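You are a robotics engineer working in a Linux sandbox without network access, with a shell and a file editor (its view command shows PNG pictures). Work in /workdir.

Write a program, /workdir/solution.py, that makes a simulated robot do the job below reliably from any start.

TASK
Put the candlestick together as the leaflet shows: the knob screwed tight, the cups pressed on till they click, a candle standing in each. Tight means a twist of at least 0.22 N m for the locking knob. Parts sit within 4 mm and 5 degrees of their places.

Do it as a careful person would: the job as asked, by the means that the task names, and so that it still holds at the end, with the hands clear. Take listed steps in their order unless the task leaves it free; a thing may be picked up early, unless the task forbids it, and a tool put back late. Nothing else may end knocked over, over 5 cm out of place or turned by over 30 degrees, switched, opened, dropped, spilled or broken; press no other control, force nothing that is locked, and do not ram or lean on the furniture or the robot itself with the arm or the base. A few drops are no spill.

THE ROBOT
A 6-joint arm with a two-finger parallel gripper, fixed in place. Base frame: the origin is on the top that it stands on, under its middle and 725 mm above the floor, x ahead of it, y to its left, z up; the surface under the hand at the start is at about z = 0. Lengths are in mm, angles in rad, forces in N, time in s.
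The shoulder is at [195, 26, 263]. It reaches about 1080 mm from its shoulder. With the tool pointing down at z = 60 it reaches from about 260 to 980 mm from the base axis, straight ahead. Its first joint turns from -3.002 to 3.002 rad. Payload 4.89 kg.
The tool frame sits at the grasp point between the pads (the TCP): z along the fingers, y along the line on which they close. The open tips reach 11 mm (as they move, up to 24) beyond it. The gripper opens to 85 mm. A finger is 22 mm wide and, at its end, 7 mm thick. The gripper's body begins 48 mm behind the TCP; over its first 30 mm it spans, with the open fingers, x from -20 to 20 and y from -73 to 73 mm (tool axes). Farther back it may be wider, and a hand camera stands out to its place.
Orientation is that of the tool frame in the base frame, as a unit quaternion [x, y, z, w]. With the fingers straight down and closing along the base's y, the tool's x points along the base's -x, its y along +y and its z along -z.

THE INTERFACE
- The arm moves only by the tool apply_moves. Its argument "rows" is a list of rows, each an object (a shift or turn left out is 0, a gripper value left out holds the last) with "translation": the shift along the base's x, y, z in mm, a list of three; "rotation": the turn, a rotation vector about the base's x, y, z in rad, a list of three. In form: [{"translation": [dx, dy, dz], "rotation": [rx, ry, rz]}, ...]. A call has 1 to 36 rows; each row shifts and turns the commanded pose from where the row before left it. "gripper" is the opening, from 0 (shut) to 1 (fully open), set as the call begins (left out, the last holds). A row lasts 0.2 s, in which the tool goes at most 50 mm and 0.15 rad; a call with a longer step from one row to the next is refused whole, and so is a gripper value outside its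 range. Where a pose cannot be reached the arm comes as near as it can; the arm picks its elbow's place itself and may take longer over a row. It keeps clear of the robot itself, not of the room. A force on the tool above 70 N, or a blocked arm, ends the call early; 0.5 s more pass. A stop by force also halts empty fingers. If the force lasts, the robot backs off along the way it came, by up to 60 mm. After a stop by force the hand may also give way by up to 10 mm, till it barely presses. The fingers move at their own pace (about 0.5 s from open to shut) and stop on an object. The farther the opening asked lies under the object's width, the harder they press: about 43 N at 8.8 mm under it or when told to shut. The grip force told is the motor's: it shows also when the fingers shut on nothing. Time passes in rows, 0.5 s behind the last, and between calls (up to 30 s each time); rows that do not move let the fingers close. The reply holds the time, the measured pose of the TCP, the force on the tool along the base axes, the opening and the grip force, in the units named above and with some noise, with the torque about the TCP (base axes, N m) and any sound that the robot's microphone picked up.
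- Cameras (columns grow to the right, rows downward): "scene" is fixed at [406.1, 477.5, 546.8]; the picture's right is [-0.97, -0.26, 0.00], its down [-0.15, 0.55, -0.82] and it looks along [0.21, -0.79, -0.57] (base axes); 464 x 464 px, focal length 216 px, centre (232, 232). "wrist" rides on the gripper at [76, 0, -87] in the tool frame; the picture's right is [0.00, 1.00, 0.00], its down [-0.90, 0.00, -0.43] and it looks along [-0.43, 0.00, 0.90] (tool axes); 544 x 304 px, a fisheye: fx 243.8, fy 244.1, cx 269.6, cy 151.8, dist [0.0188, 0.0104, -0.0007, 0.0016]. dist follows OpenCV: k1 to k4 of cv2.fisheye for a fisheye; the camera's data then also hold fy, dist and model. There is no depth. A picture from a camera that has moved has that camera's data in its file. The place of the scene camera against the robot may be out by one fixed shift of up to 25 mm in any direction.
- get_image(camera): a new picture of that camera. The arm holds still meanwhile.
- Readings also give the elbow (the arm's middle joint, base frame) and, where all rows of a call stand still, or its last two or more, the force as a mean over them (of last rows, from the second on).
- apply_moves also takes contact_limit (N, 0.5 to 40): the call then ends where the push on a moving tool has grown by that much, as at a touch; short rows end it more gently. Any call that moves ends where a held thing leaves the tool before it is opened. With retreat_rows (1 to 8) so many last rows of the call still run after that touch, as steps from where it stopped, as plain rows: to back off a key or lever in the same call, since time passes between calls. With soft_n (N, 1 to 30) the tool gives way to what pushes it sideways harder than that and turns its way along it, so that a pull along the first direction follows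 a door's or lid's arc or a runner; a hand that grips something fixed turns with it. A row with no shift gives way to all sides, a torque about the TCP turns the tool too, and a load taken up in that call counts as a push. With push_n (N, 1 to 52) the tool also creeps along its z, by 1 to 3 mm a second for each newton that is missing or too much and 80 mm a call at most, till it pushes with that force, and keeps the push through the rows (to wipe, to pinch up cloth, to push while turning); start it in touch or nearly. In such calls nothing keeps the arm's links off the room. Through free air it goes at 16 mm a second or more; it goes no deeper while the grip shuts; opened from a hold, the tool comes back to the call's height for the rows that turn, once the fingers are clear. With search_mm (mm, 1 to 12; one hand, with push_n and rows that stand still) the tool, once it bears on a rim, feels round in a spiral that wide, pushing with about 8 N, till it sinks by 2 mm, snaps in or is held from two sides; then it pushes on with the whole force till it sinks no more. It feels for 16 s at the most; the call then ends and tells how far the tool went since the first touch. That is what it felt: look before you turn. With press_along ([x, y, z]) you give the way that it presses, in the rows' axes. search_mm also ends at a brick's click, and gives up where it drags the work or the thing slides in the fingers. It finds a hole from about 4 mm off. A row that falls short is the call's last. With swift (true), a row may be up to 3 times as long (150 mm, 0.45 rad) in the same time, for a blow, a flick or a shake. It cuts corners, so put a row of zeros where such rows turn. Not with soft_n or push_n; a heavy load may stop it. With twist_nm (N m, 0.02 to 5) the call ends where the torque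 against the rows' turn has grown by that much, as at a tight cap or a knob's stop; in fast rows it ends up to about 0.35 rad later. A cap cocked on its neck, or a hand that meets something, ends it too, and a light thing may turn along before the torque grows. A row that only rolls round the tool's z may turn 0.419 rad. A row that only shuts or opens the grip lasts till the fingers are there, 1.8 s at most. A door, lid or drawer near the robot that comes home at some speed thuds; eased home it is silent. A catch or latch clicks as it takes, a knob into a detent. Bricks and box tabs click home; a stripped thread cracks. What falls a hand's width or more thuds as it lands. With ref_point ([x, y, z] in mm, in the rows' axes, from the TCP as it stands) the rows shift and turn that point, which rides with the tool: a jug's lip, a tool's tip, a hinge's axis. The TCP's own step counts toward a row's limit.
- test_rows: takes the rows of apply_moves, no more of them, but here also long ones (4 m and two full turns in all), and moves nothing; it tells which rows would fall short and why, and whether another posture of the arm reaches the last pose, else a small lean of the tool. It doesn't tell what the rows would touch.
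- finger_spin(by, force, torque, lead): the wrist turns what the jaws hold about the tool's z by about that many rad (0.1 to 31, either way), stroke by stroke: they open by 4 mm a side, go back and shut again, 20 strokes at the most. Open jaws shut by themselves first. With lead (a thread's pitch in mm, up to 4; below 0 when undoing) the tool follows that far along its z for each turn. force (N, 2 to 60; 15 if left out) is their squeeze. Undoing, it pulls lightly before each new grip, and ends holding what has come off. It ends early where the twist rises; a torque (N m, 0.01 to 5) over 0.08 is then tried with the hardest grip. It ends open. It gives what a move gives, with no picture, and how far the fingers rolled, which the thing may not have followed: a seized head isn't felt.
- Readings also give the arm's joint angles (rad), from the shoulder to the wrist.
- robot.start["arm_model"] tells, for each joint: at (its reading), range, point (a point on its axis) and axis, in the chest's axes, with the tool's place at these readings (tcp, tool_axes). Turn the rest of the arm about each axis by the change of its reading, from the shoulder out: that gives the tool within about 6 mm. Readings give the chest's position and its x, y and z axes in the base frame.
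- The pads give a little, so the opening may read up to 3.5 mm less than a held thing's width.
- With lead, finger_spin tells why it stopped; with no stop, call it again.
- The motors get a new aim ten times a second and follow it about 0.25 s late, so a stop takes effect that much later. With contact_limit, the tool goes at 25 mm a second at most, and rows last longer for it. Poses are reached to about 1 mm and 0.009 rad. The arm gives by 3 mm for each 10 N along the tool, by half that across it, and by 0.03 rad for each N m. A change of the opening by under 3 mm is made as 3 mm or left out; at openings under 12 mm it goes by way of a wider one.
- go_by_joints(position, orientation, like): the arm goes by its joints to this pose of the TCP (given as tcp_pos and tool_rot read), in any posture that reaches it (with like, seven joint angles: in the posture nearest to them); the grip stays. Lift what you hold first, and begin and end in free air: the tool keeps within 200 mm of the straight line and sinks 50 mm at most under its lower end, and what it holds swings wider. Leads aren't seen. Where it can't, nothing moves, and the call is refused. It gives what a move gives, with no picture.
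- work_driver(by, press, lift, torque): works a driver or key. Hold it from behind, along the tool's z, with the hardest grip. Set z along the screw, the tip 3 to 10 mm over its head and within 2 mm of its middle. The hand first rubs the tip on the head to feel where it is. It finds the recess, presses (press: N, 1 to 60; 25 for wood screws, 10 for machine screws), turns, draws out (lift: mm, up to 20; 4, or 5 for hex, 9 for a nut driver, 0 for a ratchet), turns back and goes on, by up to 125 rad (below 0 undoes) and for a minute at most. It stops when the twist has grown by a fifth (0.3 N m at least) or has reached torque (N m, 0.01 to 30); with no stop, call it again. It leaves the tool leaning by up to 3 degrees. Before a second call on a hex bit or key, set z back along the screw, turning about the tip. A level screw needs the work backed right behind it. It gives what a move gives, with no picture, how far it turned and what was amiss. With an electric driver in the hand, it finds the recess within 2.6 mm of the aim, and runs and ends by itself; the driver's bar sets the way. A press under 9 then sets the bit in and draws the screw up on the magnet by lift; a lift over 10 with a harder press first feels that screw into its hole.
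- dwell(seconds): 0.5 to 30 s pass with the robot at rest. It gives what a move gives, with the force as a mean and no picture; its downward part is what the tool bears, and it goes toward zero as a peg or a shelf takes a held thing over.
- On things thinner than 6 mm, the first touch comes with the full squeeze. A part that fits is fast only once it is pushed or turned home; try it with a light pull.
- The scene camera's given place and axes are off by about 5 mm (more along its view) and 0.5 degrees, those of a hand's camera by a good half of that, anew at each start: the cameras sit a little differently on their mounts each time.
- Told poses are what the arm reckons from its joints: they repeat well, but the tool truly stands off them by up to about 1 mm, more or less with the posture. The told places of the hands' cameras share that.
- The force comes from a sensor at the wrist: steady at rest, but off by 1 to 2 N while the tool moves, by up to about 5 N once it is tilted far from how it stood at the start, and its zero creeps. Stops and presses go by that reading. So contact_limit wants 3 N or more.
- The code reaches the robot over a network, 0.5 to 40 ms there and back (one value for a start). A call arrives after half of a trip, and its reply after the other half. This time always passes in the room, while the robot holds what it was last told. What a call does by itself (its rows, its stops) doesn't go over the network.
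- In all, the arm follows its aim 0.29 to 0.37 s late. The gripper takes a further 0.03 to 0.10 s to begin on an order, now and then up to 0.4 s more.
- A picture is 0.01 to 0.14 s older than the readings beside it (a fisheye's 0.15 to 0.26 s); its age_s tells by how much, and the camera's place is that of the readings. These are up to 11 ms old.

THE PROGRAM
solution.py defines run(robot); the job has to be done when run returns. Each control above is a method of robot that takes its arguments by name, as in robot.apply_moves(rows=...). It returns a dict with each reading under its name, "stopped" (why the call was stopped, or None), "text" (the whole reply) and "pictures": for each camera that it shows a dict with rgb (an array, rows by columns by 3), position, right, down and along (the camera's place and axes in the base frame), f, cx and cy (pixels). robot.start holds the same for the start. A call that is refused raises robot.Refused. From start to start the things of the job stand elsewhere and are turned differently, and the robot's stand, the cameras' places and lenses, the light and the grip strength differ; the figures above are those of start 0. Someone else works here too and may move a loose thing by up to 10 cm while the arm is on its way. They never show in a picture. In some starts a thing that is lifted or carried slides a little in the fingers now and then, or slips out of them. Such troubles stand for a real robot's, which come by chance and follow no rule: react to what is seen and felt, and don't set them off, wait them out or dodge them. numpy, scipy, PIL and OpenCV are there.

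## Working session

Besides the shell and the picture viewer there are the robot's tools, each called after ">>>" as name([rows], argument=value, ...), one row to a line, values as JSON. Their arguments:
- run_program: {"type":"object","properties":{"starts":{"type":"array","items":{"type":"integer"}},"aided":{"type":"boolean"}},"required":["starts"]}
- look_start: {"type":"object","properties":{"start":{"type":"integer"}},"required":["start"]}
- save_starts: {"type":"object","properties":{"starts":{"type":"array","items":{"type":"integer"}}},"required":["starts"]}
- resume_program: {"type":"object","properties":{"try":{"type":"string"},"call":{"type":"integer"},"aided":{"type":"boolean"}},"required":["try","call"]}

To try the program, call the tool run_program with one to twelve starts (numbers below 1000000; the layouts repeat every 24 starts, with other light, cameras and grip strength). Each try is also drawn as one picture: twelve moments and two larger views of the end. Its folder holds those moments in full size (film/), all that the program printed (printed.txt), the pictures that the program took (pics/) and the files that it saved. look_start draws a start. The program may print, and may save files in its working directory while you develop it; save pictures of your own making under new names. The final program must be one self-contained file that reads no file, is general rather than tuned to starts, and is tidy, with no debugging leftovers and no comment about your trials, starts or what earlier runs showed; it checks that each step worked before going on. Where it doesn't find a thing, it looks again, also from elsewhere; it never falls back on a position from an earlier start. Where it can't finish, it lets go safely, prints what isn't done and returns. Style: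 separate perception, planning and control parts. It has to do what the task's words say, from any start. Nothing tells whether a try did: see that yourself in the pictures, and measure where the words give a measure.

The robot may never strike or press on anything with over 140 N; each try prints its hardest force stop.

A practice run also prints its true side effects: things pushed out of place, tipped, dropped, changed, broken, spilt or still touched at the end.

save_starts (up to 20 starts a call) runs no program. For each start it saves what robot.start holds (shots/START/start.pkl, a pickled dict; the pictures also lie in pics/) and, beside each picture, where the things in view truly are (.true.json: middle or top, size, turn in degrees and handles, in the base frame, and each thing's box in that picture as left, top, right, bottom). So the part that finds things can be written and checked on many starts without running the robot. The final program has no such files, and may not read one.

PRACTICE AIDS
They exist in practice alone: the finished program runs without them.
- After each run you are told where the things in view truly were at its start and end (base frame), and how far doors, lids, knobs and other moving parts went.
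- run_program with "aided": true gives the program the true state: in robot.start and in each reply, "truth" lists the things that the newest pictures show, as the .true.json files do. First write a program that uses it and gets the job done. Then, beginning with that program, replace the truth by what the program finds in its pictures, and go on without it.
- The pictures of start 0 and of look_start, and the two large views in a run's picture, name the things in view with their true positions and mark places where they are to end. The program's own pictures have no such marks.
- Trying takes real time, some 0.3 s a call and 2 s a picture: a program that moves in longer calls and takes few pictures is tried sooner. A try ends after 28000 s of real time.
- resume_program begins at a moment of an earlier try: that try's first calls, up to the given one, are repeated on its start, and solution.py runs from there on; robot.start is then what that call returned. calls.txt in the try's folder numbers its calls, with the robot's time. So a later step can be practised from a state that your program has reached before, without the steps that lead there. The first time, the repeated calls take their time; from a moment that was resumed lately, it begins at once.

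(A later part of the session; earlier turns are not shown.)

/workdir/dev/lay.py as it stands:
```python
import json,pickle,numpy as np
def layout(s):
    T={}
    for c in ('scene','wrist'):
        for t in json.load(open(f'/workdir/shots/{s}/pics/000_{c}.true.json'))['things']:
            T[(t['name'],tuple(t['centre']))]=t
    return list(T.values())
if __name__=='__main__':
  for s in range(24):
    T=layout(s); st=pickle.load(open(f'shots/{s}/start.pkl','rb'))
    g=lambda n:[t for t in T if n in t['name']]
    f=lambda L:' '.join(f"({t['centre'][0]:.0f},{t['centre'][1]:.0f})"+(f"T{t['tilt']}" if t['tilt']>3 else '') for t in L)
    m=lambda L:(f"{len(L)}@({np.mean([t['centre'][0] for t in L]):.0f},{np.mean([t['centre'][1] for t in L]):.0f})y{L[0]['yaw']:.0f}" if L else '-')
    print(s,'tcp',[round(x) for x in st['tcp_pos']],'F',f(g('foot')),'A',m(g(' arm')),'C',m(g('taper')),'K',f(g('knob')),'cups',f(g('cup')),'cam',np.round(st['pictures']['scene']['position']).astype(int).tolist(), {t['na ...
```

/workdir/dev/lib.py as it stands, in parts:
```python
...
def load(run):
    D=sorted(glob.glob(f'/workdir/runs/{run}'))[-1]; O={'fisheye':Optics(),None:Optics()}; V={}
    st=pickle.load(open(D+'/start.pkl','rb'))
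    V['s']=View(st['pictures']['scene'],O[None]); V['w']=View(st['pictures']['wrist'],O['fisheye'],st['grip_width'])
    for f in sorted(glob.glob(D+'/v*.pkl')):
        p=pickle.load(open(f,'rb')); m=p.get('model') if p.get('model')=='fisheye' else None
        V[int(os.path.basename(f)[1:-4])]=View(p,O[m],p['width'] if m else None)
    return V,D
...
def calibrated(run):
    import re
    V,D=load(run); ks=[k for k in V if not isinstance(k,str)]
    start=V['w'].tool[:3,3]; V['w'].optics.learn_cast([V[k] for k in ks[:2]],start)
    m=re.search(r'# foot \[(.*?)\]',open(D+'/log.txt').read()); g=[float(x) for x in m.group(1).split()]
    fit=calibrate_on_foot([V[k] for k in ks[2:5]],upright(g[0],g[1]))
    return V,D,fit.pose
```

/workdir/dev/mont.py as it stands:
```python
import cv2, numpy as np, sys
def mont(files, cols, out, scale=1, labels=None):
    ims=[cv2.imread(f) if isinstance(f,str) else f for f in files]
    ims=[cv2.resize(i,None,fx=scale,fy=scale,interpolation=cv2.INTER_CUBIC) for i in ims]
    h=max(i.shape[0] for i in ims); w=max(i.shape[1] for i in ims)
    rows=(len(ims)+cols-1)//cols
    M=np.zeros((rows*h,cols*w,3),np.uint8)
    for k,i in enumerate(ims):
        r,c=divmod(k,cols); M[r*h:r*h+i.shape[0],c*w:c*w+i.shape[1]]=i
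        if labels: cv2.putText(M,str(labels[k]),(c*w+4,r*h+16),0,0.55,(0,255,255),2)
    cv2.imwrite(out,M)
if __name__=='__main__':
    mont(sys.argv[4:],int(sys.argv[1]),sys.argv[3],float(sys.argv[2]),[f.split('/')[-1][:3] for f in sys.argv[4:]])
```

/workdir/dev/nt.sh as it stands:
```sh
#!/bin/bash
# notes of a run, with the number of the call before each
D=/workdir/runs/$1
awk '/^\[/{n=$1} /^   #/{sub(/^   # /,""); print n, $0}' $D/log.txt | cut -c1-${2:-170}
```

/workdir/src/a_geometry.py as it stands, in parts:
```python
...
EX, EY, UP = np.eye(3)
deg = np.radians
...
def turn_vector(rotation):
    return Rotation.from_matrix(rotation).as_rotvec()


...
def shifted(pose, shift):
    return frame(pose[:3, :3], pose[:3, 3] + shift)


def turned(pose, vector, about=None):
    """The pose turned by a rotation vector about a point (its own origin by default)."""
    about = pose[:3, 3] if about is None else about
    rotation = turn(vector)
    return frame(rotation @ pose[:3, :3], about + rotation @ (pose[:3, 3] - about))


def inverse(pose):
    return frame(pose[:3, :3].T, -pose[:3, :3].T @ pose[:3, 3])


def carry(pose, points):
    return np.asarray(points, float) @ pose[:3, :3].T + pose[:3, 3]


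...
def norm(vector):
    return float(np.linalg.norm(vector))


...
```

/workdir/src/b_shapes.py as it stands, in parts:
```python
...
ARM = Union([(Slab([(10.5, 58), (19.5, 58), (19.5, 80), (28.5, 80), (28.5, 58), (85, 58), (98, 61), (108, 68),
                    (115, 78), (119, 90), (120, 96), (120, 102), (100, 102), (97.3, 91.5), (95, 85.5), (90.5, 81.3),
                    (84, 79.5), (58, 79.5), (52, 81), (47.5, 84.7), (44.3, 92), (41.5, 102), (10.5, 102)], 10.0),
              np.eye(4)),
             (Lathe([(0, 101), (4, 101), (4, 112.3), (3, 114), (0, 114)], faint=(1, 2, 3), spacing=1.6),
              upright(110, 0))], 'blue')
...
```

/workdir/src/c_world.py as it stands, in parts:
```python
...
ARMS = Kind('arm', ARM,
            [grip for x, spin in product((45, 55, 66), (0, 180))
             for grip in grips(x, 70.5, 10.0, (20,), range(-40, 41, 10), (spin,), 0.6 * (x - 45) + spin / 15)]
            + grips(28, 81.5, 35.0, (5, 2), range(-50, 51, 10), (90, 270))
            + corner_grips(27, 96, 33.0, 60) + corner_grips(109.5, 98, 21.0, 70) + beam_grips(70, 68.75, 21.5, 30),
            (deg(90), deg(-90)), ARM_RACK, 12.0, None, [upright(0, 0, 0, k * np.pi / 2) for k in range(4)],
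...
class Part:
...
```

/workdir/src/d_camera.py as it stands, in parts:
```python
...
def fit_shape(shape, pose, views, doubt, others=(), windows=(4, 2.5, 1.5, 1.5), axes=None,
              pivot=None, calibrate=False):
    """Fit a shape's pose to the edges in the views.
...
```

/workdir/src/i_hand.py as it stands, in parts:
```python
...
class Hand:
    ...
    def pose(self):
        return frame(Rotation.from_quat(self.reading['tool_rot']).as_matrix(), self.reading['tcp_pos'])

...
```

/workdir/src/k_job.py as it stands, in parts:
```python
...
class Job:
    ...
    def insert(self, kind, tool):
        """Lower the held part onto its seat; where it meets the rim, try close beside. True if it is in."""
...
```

```bash
cd /workdir; dev/nt.sh 019_start2 190 | grep -v "spot c\|spot k\|at grip\|holder" | head -100
```

```text
[4] leaflet ([585.1 -585.6] -89.05)
[13] foot [530.0 -295.0 0.0] 0.91 [531.8 -297.7 -0.2] [-1.1 1.9 6.9]
[22] spot arm ((0.50 (734.00 -161.00 40.00) True) (0.40 (770.00 -182.00 41.00) True) (0.37 (808.00 -203.00 40.00) True) (0.34 (845.00 -224.00 40.00) True) (0.17 (743.00 -209.00 40.00) False)
[25] pick arm (45 20 0 0 10.00) 15 0.80 [-1.9 -0.7 -0.5] [733.6 -160.5 40.5]
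[31] held arm 0.91 [-0.4 -0.1 1.0] [0.0 2.2 0.2]
[31] carrier 2 0.95 [-0.0 0.1 -0.0] [0.0 -0.0 0.1]
[33] insert arm 0.44 [-0.3 -0.3] [0.1 -0.2 1.2]
[36] confirm arm 2 0.79 [-4.6 -0.1 2.6] 2.74
[39] pick arm (45 20 0 0 10.00) 16 0.77 [-1.8 -0.5 -0.6] [770.1 -181.6 40.5]
[45] held arm 0.90 [-0.9 0.1 0.2] [0.1 0.0 -0.0]
[45] carrier 3 0.94 [0.1 0.2 -0.0] [-0.0 -0.0 0.0]
[47] insert arm 9.86 [-0.1 -0.3] [-0.8 -0.1 0.2]
[48] pushed -0.74 [0.2 -0.7] [-0.3 -1.6 1.6]
[51] confirm arm 3 0.80 [-4.3 0.4 2.3] 2.87
[54] pick arm (45 20 0 0 10.00) 21 0.75 [-3.0 -0.2 -0.3] [808.0 -202.8 40.0]
[60] held arm 0.63 [-0.7 -0.5 8.9] [0.2 -5.3 0.6]
[60] carrier 0 0.92 [-0.2 -0.2 -0.0] [-0.0 -0.0 -0.0]
[63] held arm 0.69 [-0.3 -0.1 0.0] [0.1 -0.9 0.1]
[63] carrier 0 0.95 [0.2 -0.1 -0.1] [-0.0 -0.0 -0.1]
[65] insert arm 12.30 [1.0 -0.4] [2.4 0.7 1.7]
[66] pushed 11.30 [1.4 -0.4] [1.8 1.1 1.8]
[69] insert arm 10.00 [2.6 0.1] [0.9 0.6 0.2]
[70] pushed 7.00 [4.4 0.6] [1.8 1.3 0.6]
[71] pushed 5.90 [4.1 0.4] [2.7 1.4 0.4]
[74] insert arm 13.30 [-1.3 -0.6] [2.2 0.5 0.7]
[75] pushed 9.20 [1.5 -0.0] [0.8 0.5 0.7]
[76] pushed 3.20 [4.8 1.0] [0.6 0.2 0.2]
[77] pushed -3.50 [7.4 1.9] [6.7 4.9 8.3]
[82] confirm arm 0 0.32 [4.2 -1.5 0.4] 0.44
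[97] foot [535.0 -300.0 0.0] 0.98 [531.8 -297.7 -0.1] [-1.1 1.9 6.9]
[106] examined arm 0.30 [597.3 -278.4 81.5] 5.16
[106] truth (([597.0 -278.0 55.0] 59))
[106] SETBACK the arm does not sit right
[110] pick arm (45 20 0 0 10.00) 19 0.81 [-2.9 0.2 -0.2] [844.6 -223.9 40.2]
[115] DROPPED arm [851.1 -206.3 119.7]
[116] SETBACK the arm slipped out of the fingers
[137] spot arm ((0.49 (842.00 -222.00 40.00) True) (0.22 (863.00 -229.00 5.00) True) (0.19 (844.00 -219.00 5.00) True) (0.13 (876.00 -186.00 28.00) False))
[140] pick arm (45 20 0 0 10.00) 23 0.79 [-0.7 -0.4 0.0] [842.3 -221.7 40.0]
[146] DROPPED arm [807.8 -217.2 207.2]
[147] SETBACK the arm slipped out of the fingers
[166] spot arm ((0.13 (866.00 -249.00 40.00) False) (0.13 (864.00 -225.00 40.00) False) (0.09 (901.00 -217.00 5.00) False) (0.04 (927.00 -213.00 5.00) False))
[175] examined arm 0.23 [886.4 -231.4 24.4] 10.27
[175] truth (([911.0 -288.0 5.0] 90))
[175] SETBACK the arm is not where it was
[196] spot arm ((0.15 (935.00 -236.00 28.00) False) (0.11 (863.00 -233.00 40.00) False))
[205] examined arm 0.17 [914.2 -254.0 29.4] 3.12
[205] truth (([911.0 -288.0 5.0] 90))
[205] SETBACK the arm is not where it was
[226] spot arm ((0.14 (929.00 -326.00 28.00) False) (0.05 (841.00 -316.00 40.00) False))
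[235] examined arm 0.41 [910.7 -297.8 4.7] 91.41
[235] truth (([911.0 -288.0 5.0] 90))
[235] SETBACK the arm is not where it was
[256] spot arm ((0.58 (912.00 -286.00 5.00) True) (0.30 (912.00 -283.00 5.00) False) (0.20 (941.00 -281.00 5.00) False) (0.20 (915.00 -281.00 28.00) False))
[265] examined arm 0.23 [898.1 -231.5 38.3] 6.09
[265] truth (([911.0 -288.0 5.0] 90))
[265] SETBACK the arm is not where it was
[286] spot arm ((0.09 (912.00 -347.00 40.00) False) (0.05 (595.00 -246.00 40.00) False) (0.04 (638.00 -255.00 40.00) False))
[295] examined arm 0.14 [896.9 -334.3 63.6] 3.01
[295] truth (([911.0 -288.0 5.0] 90))
[295] SETBACK the arm is not where it was
[316] spot arm ((0.68 (912.00 -286.00 5.00) True) (0.38 (911.00 -294.00 5.00) True) (0.13 (912.00 -283.00 40.00) False) (0.11 (875.00 -221.00 40.00) False))
[325] examined arm 0.78 [911.7 -286.3 4.7] 90.73
[325] truth (([911.0 -288.0 5.0] 90))
[325] hemmed in 1 0
[334] examined arm 0.83 [911.6 -286.6 4.8] 90.35
[334] truth (([911.0 -288.0 5.0] 90))
[334] SETBACK the arm is not where it was
[355] spot arm ((0.17 (936.00 -264.00 40.00) False) (0.13 (863.00 -228.00 40.00) False) (0.13 (917.00 -206.00 5.00) False) (0.10 (909.00 -225.00 5.00) False))
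[364] examined arm 0.26 [904.8 -222.1 9.8] 91.66
[364] truth (([911.0 -288.0 5.0] 90))
[364] SETBACK the arm is not where it was
[385] spot arm ((0.12 (895.00 -319.00 5.00) False) (0.10 (904.00 -311.00 5.00) False) (0.08 (948.00 -329.00 5.00) False) (0.05 (878.00 -338.00 40.00) False))
[394] examined arm 0.45 [910.9 -293.9 4.6] 90.56
[394] truth (([911.0 -288.0 5.0] 90))
[394] SETBACK the arm is not where it was
[415] spot arm ((0.58 (912.00 -286.00 5.00) True) (0.28 (912.00 -284.00 5.00) False) (0.22 (914.00 -282.00 28.00) False) (0.20 (944.00 -281.00 5.00) False))
[418] pick arm (27 -55 90) 143 0.80 [0.0 -0.7 -0.3] [912.0 -286.0 5.0]
[424] held arm 0.58 [-2.1 0.7 6.5] [-1.9 -0.4 1.6]
[426] put down arm 0.00 [0.1 -0.0 -1.3]
[431] pick arm (45 20 0 0 10.00) 11 0.84 [-0.1 3.1 -0.3] [490.0 -10.0 28.0]
[437] held arm 0.93 [-0.1 0.1 -0.7] [0.2 0.0 0.0]
[437] carrier 0 0.92 [-0.3 0.0 -0.0] [-0.0 -0.0 -0.2]
[439] insert arm 50.61 [0.5 0.1] [0.0 -0.1 0.1]
[440] pushed 47.81 [0.1 0.2] [-0.4 -0.4 0.2]
[441] pushed 2.31 [-1.0 -0.9] [-3.7 -0.8 1.2]
[444] confirm arm 0 0.63 [-0.7 -0.7 1.0] 0.96
[459] spot arm ((0.20 (608.00 -275.00 40.00) False) (0.14 (657.00 -262.00 40.00) False))
[468] examined arm 0.77 [622.9 -269.8 34.0] 16.64
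[468] truth (([621.0 -271.0 34.0] 17))
[471] pick arm (109.50 -45 270) 147 0.76 [-0.7 0.1 -0.9] [622.9 -269.8 34.0]
[477] held arm 0.50 [-11.5 -0.2 14.4] [0.6 0.1 -1.7]
[479] put down arm 0.00 [0.1 -1.0 -3.3]
[484] pick arm (45 20 0 0 10.00) 12 0.83 [0.1 -0.6 0.1] [490.0 -10.0 28.0]
[490] DROPPED arm [484.5 -45.5 206.5]
[491] SETBACK the arm slipped out of the fingers
[507] spot arm ((0.26 (447.00 -51.00 27.00) True) (0.09 (444.00 -29.00 5.00) False) (0.06 (446.00 -34.00 5.00) False))
[510] pick arm (45 20 0 0 10.00) 10 0.84 [-0.2 -0.2 0.8] [447.1 -51.3 27.0]
[516] held arm 0.85 [-0.2 -0.0 2.7] [0.2 3.9 0.2]
[516] carrier 1 0.81 [0.1 0.3 -0.0] [0.0 -0.0 0.2]
[518] insert arm -0.05 [-0.1 -0.2] [-0.6 -0.2 1.1]
```

```bash
cd /workdir; dev/nt.sh 019_start9 190 | grep -v "spot c\|spot k\|at grip\|holder" | head -80
```

```text
[4] leaflet ([547.5 -552.5] -86.07)
[13] foot [525.0 -45.0 0.0] 0.93 [524.2 -45.1 -0.0] [0.8 0.3 -3.6]
[22] spot arm ((0.37 (780.00 -257.00 41.00) True) (0.29 (814.00 -281.00 41.00) True) (0.26 (882.00 -330.00 40.00) True) (0.22 (839.00 -238.00 40.00) False) (0.21 (875.00 -264.00 40.00) False
[25] pick arm (45 20 0 0 10.00) 15 0.90 [-1.4 -0.2 -0.7] [779.8 -256.7 40.7]
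[31] DROPPED arm [790.7 -240.5 207.0]
[32] SETBACK the arm slipped out of the fingers
[51] spot arm ((0.53 (780.00 -255.00 40.00) True) (0.47 (813.00 -281.00 40.00) True) (0.42 (848.00 -306.00 40.00) True) (0.31 (856.00 -316.00 5.00) True) (0.31 (854.00 -302.00 5.00) True) (0
[54] pick arm (45 20 0 0 10.00) 19 0.87 [-0.7 -0.2 -0.4] [780.4 -255.5 40.2]
[59] DROPPED arm [791.5 -239.3 120.3]
[60] SETBACK the arm slipped out of the fingers
[81] spot arm ((0.55 (781.00 -255.00 40.00) True) (0.49 (814.00 -281.00 40.00) True) (0.42 (848.00 -306.00 40.00) True) (0.31 (882.00 -329.00 40.00) True) (0.30 (854.00 -302.00 5.00) True) (
[84] pick arm (45 20 0 0 10.00) 19 0.84 [-0.5 -0.4 -0.2] [780.5 -254.6 40.1]
[90] held arm 0.91 [0.3 -0.2 -0.5] [0.0 -0.0 0.3]
[90] carrier 3 0.93 [0.1 -0.1 0.0] [0.0 -0.0 0.1]
[92] insert arm -0.23 [0.4 0.2] [-0.5 0.6 0.8]
[95] confirm arm 3 0.76 [-3.5 0.1 2.1] 2.11
[98] pick arm (45 20 0 0 10.00) 18 0.83 [-0.3 0.3 -0.2] [813.5 -281.3 40.1]
[104] held arm 0.94 [-0.1 0.1 -0.3] [0.2 0.0 -0.1]
[104] carrier 2 0.88 [0.3 0.0 0.0] [-0.0 -0.0 0.2]
[106] insert arm 20.25 [-0.1 -0.3] [-0.2 1.3 -0.6]
[107] pushed 0.15 [0.2 0.1] [-0.6 1.0 1.2]
[110] confirm arm 2 0.80 [-1.2 0.5 1.1] 1.36
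[113] pick arm (45 20 0 0 10.00) 19 0.82 [-0.3 0.7 0.2] [847.8 -305.9 40.0]
[119] DROPPED arm [822.2 -256.8 207.7]
[120] SETBACK the arm slipped out of the fingers
[139] spot arm ((0.60 (730.00 -133.00 5.00) True) (0.37 (916.00 -354.00 5.00) False) (0.34 (909.00 -359.00 5.00) False) (0.34 (731.00 -134.00 5.00) False))
[142] pick arm (27 -55 270) 139 0.77 [0.7 1.2 -0.8] [729.9 -133.4 5.3]
[148] held arm 0.85 [-2.5 -0.3 1.6] [0.7 -0.1 0.8]
[150] put down arm 0.00 [0.8 0.0 -0.5]
[156] pick arm (45 20 0 0 10.00) 21 0.85 [0.4 -0.5 -0.0] [670.0 140.0 28.0]
[162] DROPPED arm [687.9 149.3 125.3]
[163] SETBACK the arm slipped out of the fingers
[190] spot arm ((0.40 (882.00 -330.00 40.00) True) (0.26 (916.00 -352.00 5.00) False) (0.26 (915.00 -354.00 5.00) False) (0.12 (920.00 -309.00 28.00) False))
[193] pick arm (45 20 0 0 10.00) 26 0.80 [-0.9 0.6 0.2] [882.3 -330.2 39.8]
[199] held arm 0.69 [1.0 0.6 7.0] [-0.1 -6.1 -0.6]
[199] carrier 0 0.91 [-0.2 0.1 0.1] [-0.0 0.0 -0.1]
[202] held arm 0.73 [-0.9 0.1 1.2] [0.1 0.1 -0.1]
[202] carrier 0 0.95 [0.3 0.2 -0.0] [-0.0 0.0 -0.1]
[204] insert arm 12.95 [0.7 0.2] [0.8 1.1 0.3]
[205] pushed 8.65 [3.4 0.1] [0.4 0.4 0.0]
[206] pushed -2.95 [7.5 -0.0] [7.9 3.4 7.3]
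[212] confirm arm 0 0.17 [-0.1 0.1 0.3] 0.41
[227] foot [525.0 -45.0 0.0] 0.97 [524.2 -45.1 -0.3] [0.8 0.3 -3.6]
[236] examined arm 0.21 [596.0 -37.8 104.0] 11.67
[236] truth (([590.0 -43.0 60.0] 68))
[236] SETBACK the arm does not sit right
[246] examined arm 0.00 [913.6 -349.1 1.2] 91.41
[246] truth (([590.0 -43.0 60.0] 68))
[246] SETBACK the arm is not where it was
[270] spot arm ((0.15 (589.00 -31.00 40.00) False) (0.09 (544.00 22.00 40.00) False) (0.07 (629.00 -36.00 40.00) False))
[279] examined arm 0.22 [573.2 -19.2 51.5] 5.01
[279] truth (([590.0 -43.0 60.0] 68))
[279] SETBACK the arm is not where it was
[291] examined arm 0.26 [568.5 -41.1 108.4] 3.61
[291] truth (([590.0 -43.0 60.0] 68))
[309] spot arm ((0.03 (549.00 21.00 40.00) False))
[315] spot arm ()
[321] spot arm ((0.03 (559.00 -44.00 40.00) False) (0.03 (553.00 -124.00 40.00) False))
[327] spot arm ((0.03 (559.00 -44.00 40.00) False) (0.03 (553.00 -124.00 40.00) False))
[333] spot arm ((0.03 (559.00 -44.00 40.00) False) (0.03 (553.00 -124.00 40.00) False))
[339] spot arm ((0.03 (559.00 -44.00 40.00) False) (0.03 (553.00 -124.00 40.00) False))
[348] examined arm 0.22 [600.7 -36.5 107.8] 1.85
[348] truth (([590.0 -43.0 60.0] 68))
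[357] examined arm 0.00 [520.5 17.4 89.1] 7.40
[357] truth (([460.0 -48.0 85.0] 2))
[357] SETBACK no loose arm was found
[376] spot arm ((0.10 (590.00 8.00 5.00) False) (0.07 (626.00 -38.00 40.00) False) (0.05 (614.00 32.00 40.00) False) (0.03 (543.00 23.00 40.00) False))
[385] examined arm 0.16 [606.3 -7.8 60.6] 7.01
[385] truth (([590.0 -43.0 60.0] 68))
[385] SETBACK the arm is not where it was
[397] examined arm 0.26 [568.6 -41.5 104.2] 3.64
[397] truth (([590.0 -43.0 60.0] 68))
[415] spot arm ((0.03 (551.00 22.00 40.00) False))
[421] spot arm ((0.03 (577.00 -18.00 40.00) False) (0.02 (546.00 25.00 40.00) False))
[427] spot arm ((0.03 (560.00 -33.00 40.00) False) (0.02 (550.00 -120.00 40.00) False))
[433] spot arm ((0.03 (560.00 -33.00 40.00) False) (0.02 (550.00 -120.00 40.00) False))
[439] spot arm ((0.02 (550.00 -120.00 40.00) False))
[445] spot arm ((0.02 (550.00 -120.00 40.00) False))
[454] examined arm 0.25 [604.4 -37.2 104.9] 3.27
[454] truth (([590.0 -43.0 60.0] 68))
```

```bash
cd /workdir; python3 - <<'E'
import sys; sys.path.insert(0,'/workdir/dev')
from lib import *
ims=[]
for run,ns in (('019_start2',(45,60,63)),('019_start9',(104,199,202))):
    for n in ns:
        p=pickle.load(open(f'runs/{run}/v{n:03d}.pkl','rb'))
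        T=sorted([t for t in p['truth'] if t['name'].endswith(' arm')],key=lambda t:norm(np.array(t['centre'])-p['tcp']))[0]
        print(run,n,p['tcp'],T['centre'],T['tilt'],T['yaw'],T['foot_top_z'],p['width'])
        ims.append(np.ascontiguousarray(p['rgb'][::-1,::-1,::-1][:,120:424]))
mont(ims,3,'/workdir/view/a.png',1.6,[str(i) for i in range(6)])
E
```

```text
019_start2 45 [543.5, -341.2, 160.2] [548.0, -360.0, 152.0] 0 -74.0 [124.0, 180.0] 10.0
019_start2 60 [574.0, -285.2, 159.9] [595.0, -279.0, 131.0] 29 16.0 [80.0, 182.0] 10.0
019_start2 63 [576.0, -284.4, 170.2] [594.0, -279.0, 140.0] 34 17.0 [86.0, 193.0] 10.0
019_start9 104 [479.3, -47.2, 160.1] [460.0, -48.0, 152.0] 0 -178.0 [124.0, 180.0] 9.9
019_start9 199 [569.9, -42.5, 160.0] [591.0, -42.0, 131.0] 30 3.0 [80.0, 183.0] 9.9
019_start9 202 [572.0, -44.0, 170.0] [590.0, -43.0, 139.0] 36 2.0 [85.0, 194.0] 9.9
```

View /workdir/view/a.png

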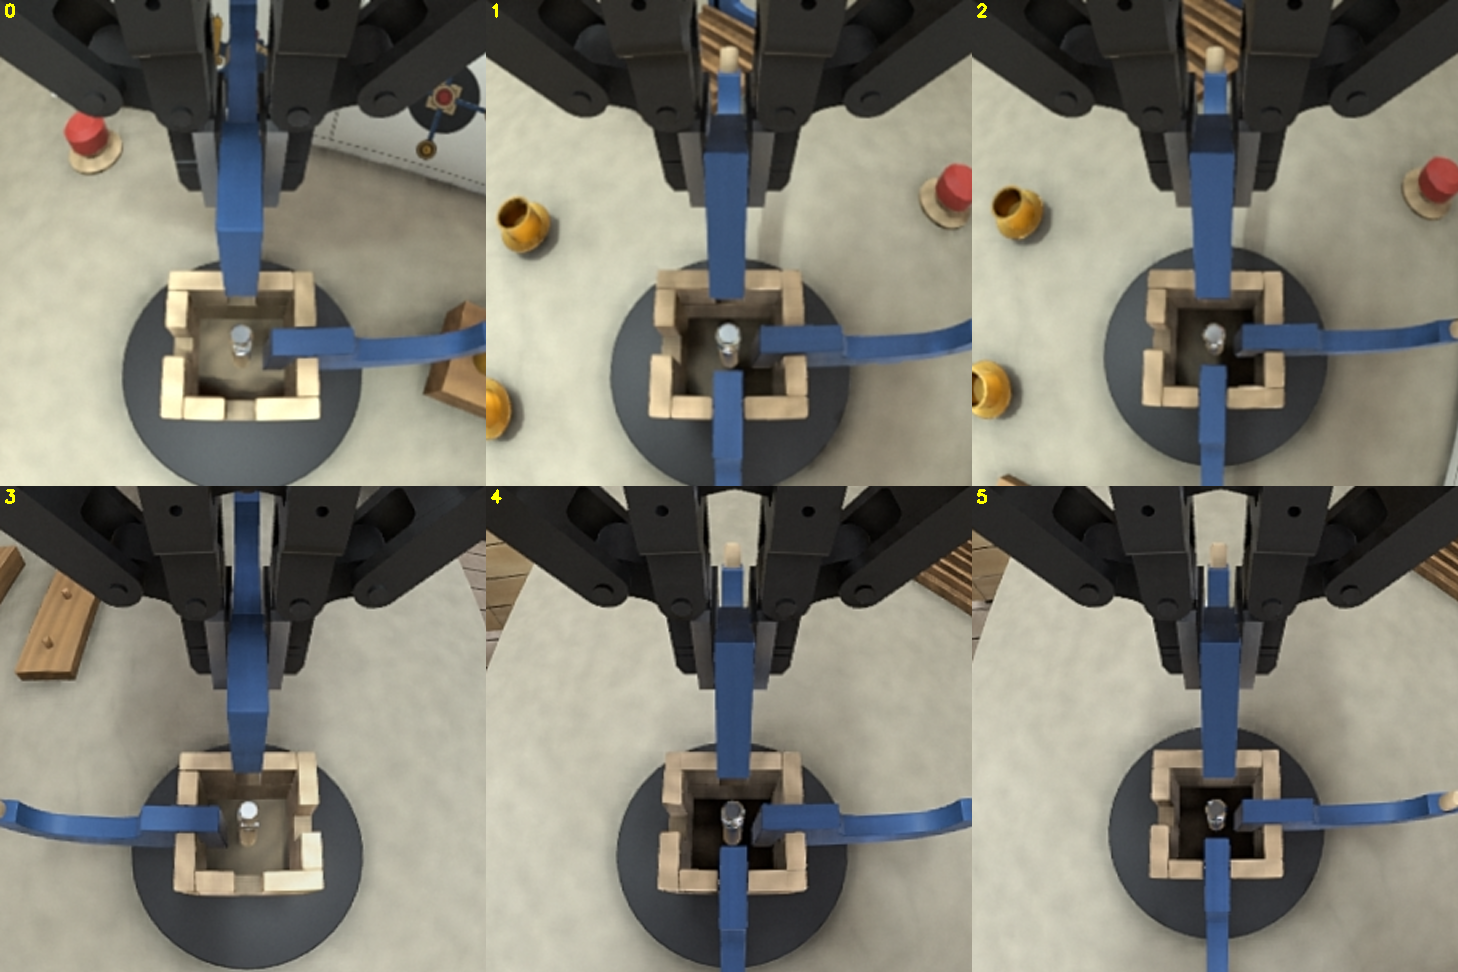

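```bash
cd /workdir; sed -i 's/learn_cast(\[V\[k\] for k in ks\[:2\]\],start)/learn_cast([V[k] for k in ks[:2]],towards(start,0,300))/' dev/lib.py; cat > /tmp/t6.py <<'E'
import sys; sys.path.insert(0,'/workdir/dev')
from lib import *
g=[g for g in ARMS.grips if g.family==(45,20,0,0,10.0)][0]
for run,ns in (('019_start2',(45,60,63,516)),('019_start9',(104,199,202)),('018_start2',(31,34))):
    V,D,foot=calibrated(run)
    for n in ns:
        view=V[n]; part=Part(ARMS,inverse(g.pose)); shape=ARM; pads=6.0*UP
        p=pickle.load(open(f'{D}/v{n:03d}.pkl','rb'))
        T=sorted([t for t in p['truth'] if t['name'].endswith(' arm')],key=lambda t:norm(np.array(t['centre'])-p['tcp']))[0]
        print(run,n,'truth',T['centre'],T['tilt'],T['foot_top_z'])
        options = dict(others=[], axes=view.tool[:3, :3], pivot=carry(inverse(part.pose), pads))
        t0=time.time(); R=[]
        for swing,x,z in product(range(-45,46,9),(0,-5,5),(0,6,12,18)):
            G=view.tool @ shifted(turned(part.pose, deg(swing) * EY, pads), x * EX + z * UP)
            f=fit_shape(shape,G,[view],[1.5, 0.4, 2, 0.006, 0.04, 0.006],windows=(7,4,2.5,1.5),**options)
            h=inverse(view.tool)@f.pose
            R.append((f.quality,swing,x,z,np.degrees(turn_vector(h[:3,:3]@part.pose[:3,:3].T))[1],carry(h,options['pivot'])-pads,carry(f.pose,ARM.middle)))
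        for r in sorted(R,key=lambda r:-r[0])[:6]: print('   ',np.round(r[:5],2),r[5],r[6])
        print(time.time()-t0)
E
python3 /tmp/t6.py
```

```text
019_start2 45 truth [548.0, -360.0, 152.0] 0 [124.0, 180.0]
    [0.9  0.   0.   0.   0.04] [-0.46  0.14 -0.04] [ 549.65 -360.38  151.85]
    [ 0.89 -9.   -5.    0.   -0.06] [-0.54  0.13  0.03] [ 549.65 -360.46  151.81]
    [ 0.88  0.   -5.    0.    1.6 ] [-1.43  0.2   1.34] [ 549.96 -361.22  149.92]
    [0.87 9.   0.   0.   0.13] [-0.45  0.13 -0.  ] [ 549.63 -360.37  151.78]
    [ 0.82  9.   -5.    6.    2.12] [-1.93  0.22  2.55] [ 550.09 -361.67  148.53]
    [ 0.79 -9.   -5.    6.    0.67] [-1.78  0.23  3.26] [ 550.09 -361.58  148.33]
3.1422224044799805
019_start2 60 truth [595.0, -279.0, 131.0] 29 [80.0, 182.0]
    [ 0.82 27.   -5.    6.   29.46] [-6.51  0.16 10.04] [ 596.02 -278.45  131.87]
    [ 0.82 27.   -5.   12.   29.44] [-6.58  0.17 10.13] [ 596.08 -278.42  131.79]
    [ 0.82 36.   -5.    6.   29.52] [-6.5   0.17 10.04] [ 595.99 -278.45  131.85]
    [ 0.66 18.   -5.   18.   24.12] [-8.41  0.18 15.65] [ 598.84 -277.61  127.84]
    [ 0.65 18.   -5.    6.   17.16] [-5.2  -0.07  6.14] [ 596.94 -278.53  139.55]
    [  0.62 -45.     5.     0.   -44.96] [5.84 0.11 0.19] [ 583.76 -282.2   166.37]
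3.134345054626465
019_start2 63 truth [594.0, -279.0, 140.0] 34 [86.0, 193.0]
    [ 0.86 36.   -5.    6.   29.15] [-7.17  0.13 10.76] [ 596.25 -278.11  139.38]
    [ 0.85 27.   -5.   12.   29.09] [-7.26  0.13 10.88] [ 596.34 -278.07  139.26]
    [ 0.84 27.   -5.    6.   29.05] [-7.15  0.14 10.68] [ 596.26 -278.08  139.48]
    [ 0.75 18.   -5.   12.   23.93] [-7.08  0.11  9.62] [ 597.38 -277.79  141.97]
    [ 0.71 27.    0.    0.   30.14] [-2.45 -0.21  5.98] [ 592.02 -279.68  144.3 ]
    [ 0.68 27.    0.    6.   30.16] [-2.53 -0.19  6.13] [ 592.09 -279.66  144.14]
3.178184986114502
019_start2 516 truth [513.0, -236.0, 150.0] 4 [119.0, 181.0]
    [0.83 0.   0.   0.   3.51] [-0.35  0.05  1.01] [ 513.57 -234.55  149.65]
    [ 0.81  0.   -5.    6.    5.67] [-1.59  0.09  3.02] [ 513.2  -233.53  146.89]
    [0.81 9.   0.   0.   5.14] [-1.09  0.08  2.23] [ 513.35 -233.96  147.86]
    [0.8  9.   0.   6.   6.49] [-1.81  0.11  3.41] [ 513.13 -233.38  146.21]
    [ 0.78  9.   -5.    6.    8.38] [-2.78  0.11  5.01] [ 512.87 -232.61  143.97]
    [ 0.76  0.    0.    6.   -1.78] [-0.22  0.03  6.65] [ 513.53 -234.44  145.88]
3.146817922592163
019_start9 104 truth [460.0, -48.0, 152.0] 0 [124.0, 180.0]
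    [ 0.94 -9.    0.    0.   -0.12] [-0.36  0.04 -0.36] [458.73 -48.25 151.98]
    [0.94 0.   0.   0.   0.  ] [-0.36  0.04 -0.28] [458.72 -48.25 151.86]
    [ 0.94  0.   -5.    0.    0.03] [-0.51  0.03 -0.05] [458.57 -48.24 151.62]
    [ 0.94  0.   -5.    6.    0.17] [-0.77  0.01  0.47] [458.32 -48.24 151.05]
    [0.94 9.   0.   0.   0.1 ] [-0.41  0.04 -0.17] [458.68 -48.24 151.71]
    [ 0.93 -9.   -5.    0.   -0.13] [-0.58  0.04 -0.05] [458.5  -48.26 151.68]
3.054114818572998
019_start9 199 truth [591.0, -42.0, 131.0] 30 [80.0, 183.0]
    [ 0.9  27.   -5.    6.   30.11] [-5.   -0.    9.38] [590.86 -41.81 132.59]
    [ 0.9  27.   -5.   12.   30.13] [-5.05 -0.01  9.49] [590.91 -41.81 132.47]
    [ 0.9  27.   -5.   18.   30.11] [-5.23 -0.    9.75] [591.09 -41.8  132.22]
    [ 0.9 36.   0.   6.  30.2] [-4.8  -0.    9.16] [590.64 -41.82 132.78]
    [ 0.9  36.   -5.    6.   30.16] [-4.97 -0.01  9.36] [590.82 -41.82 132.59]
    [ 0.75 18.   -5.    0.   26.79] [-3.52  0.07  4.  ] [590.07 -41.77 138.94]
3.192742109298706
019_start9 202 truth [590.0, -43.0, 139.0] 36 [85.0, 194.0]
    [ 0.85 27.    0.    0.   29.24] [-4.88 -0.02  8.24] [590.41 -43.22 141.5 ]
    [ 0.85 27.   -5.    6.   29.17] [-5.27 -0.01  8.72] [590.76 -43.2  141.  ]
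    [ 0.85 27.   -5.   12.   29.18] [-5.41 -0.03  8.95] [590.87 -43.2  140.75]
    [ 0.85 27.   -5.   18.   29.15] [-5.58 -0.01  9.32] [591.   -43.19 140.38]
    [ 0.85 36.    0.    6.   29.24] [-5.15 -0.02  8.61] [590.64 -43.21 141.11]
    [ 0.85 36.   -5.    6.   29.24] [-5.26 -0.01  8.77] [590.73 -43.2  140.94]
3.1638050079345703
018_start2 31 truth [468.0, -317.0, 130.0] 27 [81.0, 179.0]
    [ 0.88 27.    0.   12.   26.81] [-3.27  0.05 11.59] [ 468.5  -316.01  130.7 ]
    [ 0.88 27.   -5.   12.   26.86] [-3.38  0.05 11.79] [ 468.41 -316.04  130.5 ]
    [ 0.87 18.    0.   12.   25.33] [-3.19  0.05 11.21] [ 468.3  -316.07  131.53]
    [ 0.83 27.   -5.   18.   27.17] [-3.55  0.06 12.32] [ 468.31 -316.09  129.87]
    [ 0.83 27.    0.    6.   26.79] [-3.16  0.03 11.4 ] [ 468.6  -315.98  130.9 ]
    [ 0.74 27.   -5.    6.   26.  ] [-2.9  -0.01 10.13] [ 468.69 -315.91  132.41]
3.157888889312744
018_start2 34 truth [467.0, -317.0, 143.0] 11 [105.0, 181.0]
    [ 0.78 27.    0.    6.   26.92] [-3.25  0.05 11.62] [ 467.47 -316.53  143.14]
    [ 0.78 27.   -5.   12.   27.7 ] [-3.74  0.1  13.12] [ 466.74 -316.81  141.56]
    [ 0.78 27.   -5.   18.   27.71] [-3.82  0.1  13.31] [ 466.63 -316.85  141.39]
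    [ 0.78 27.    0.   12.   27.7 ] [-3.62  0.09 12.93] [ 466.9  -316.75  141.7 ]
    [ 0.77 18.   -5.   18.   25.1 ] [-3.55  0.07 12.03] [ 466.91 -316.71  143.43]
    [ 0.65 27.    0.   18.   22.78] [ 0.31  0.07 16.91] [ 469.07 -316.16  138.51]
3.258458137512207
```

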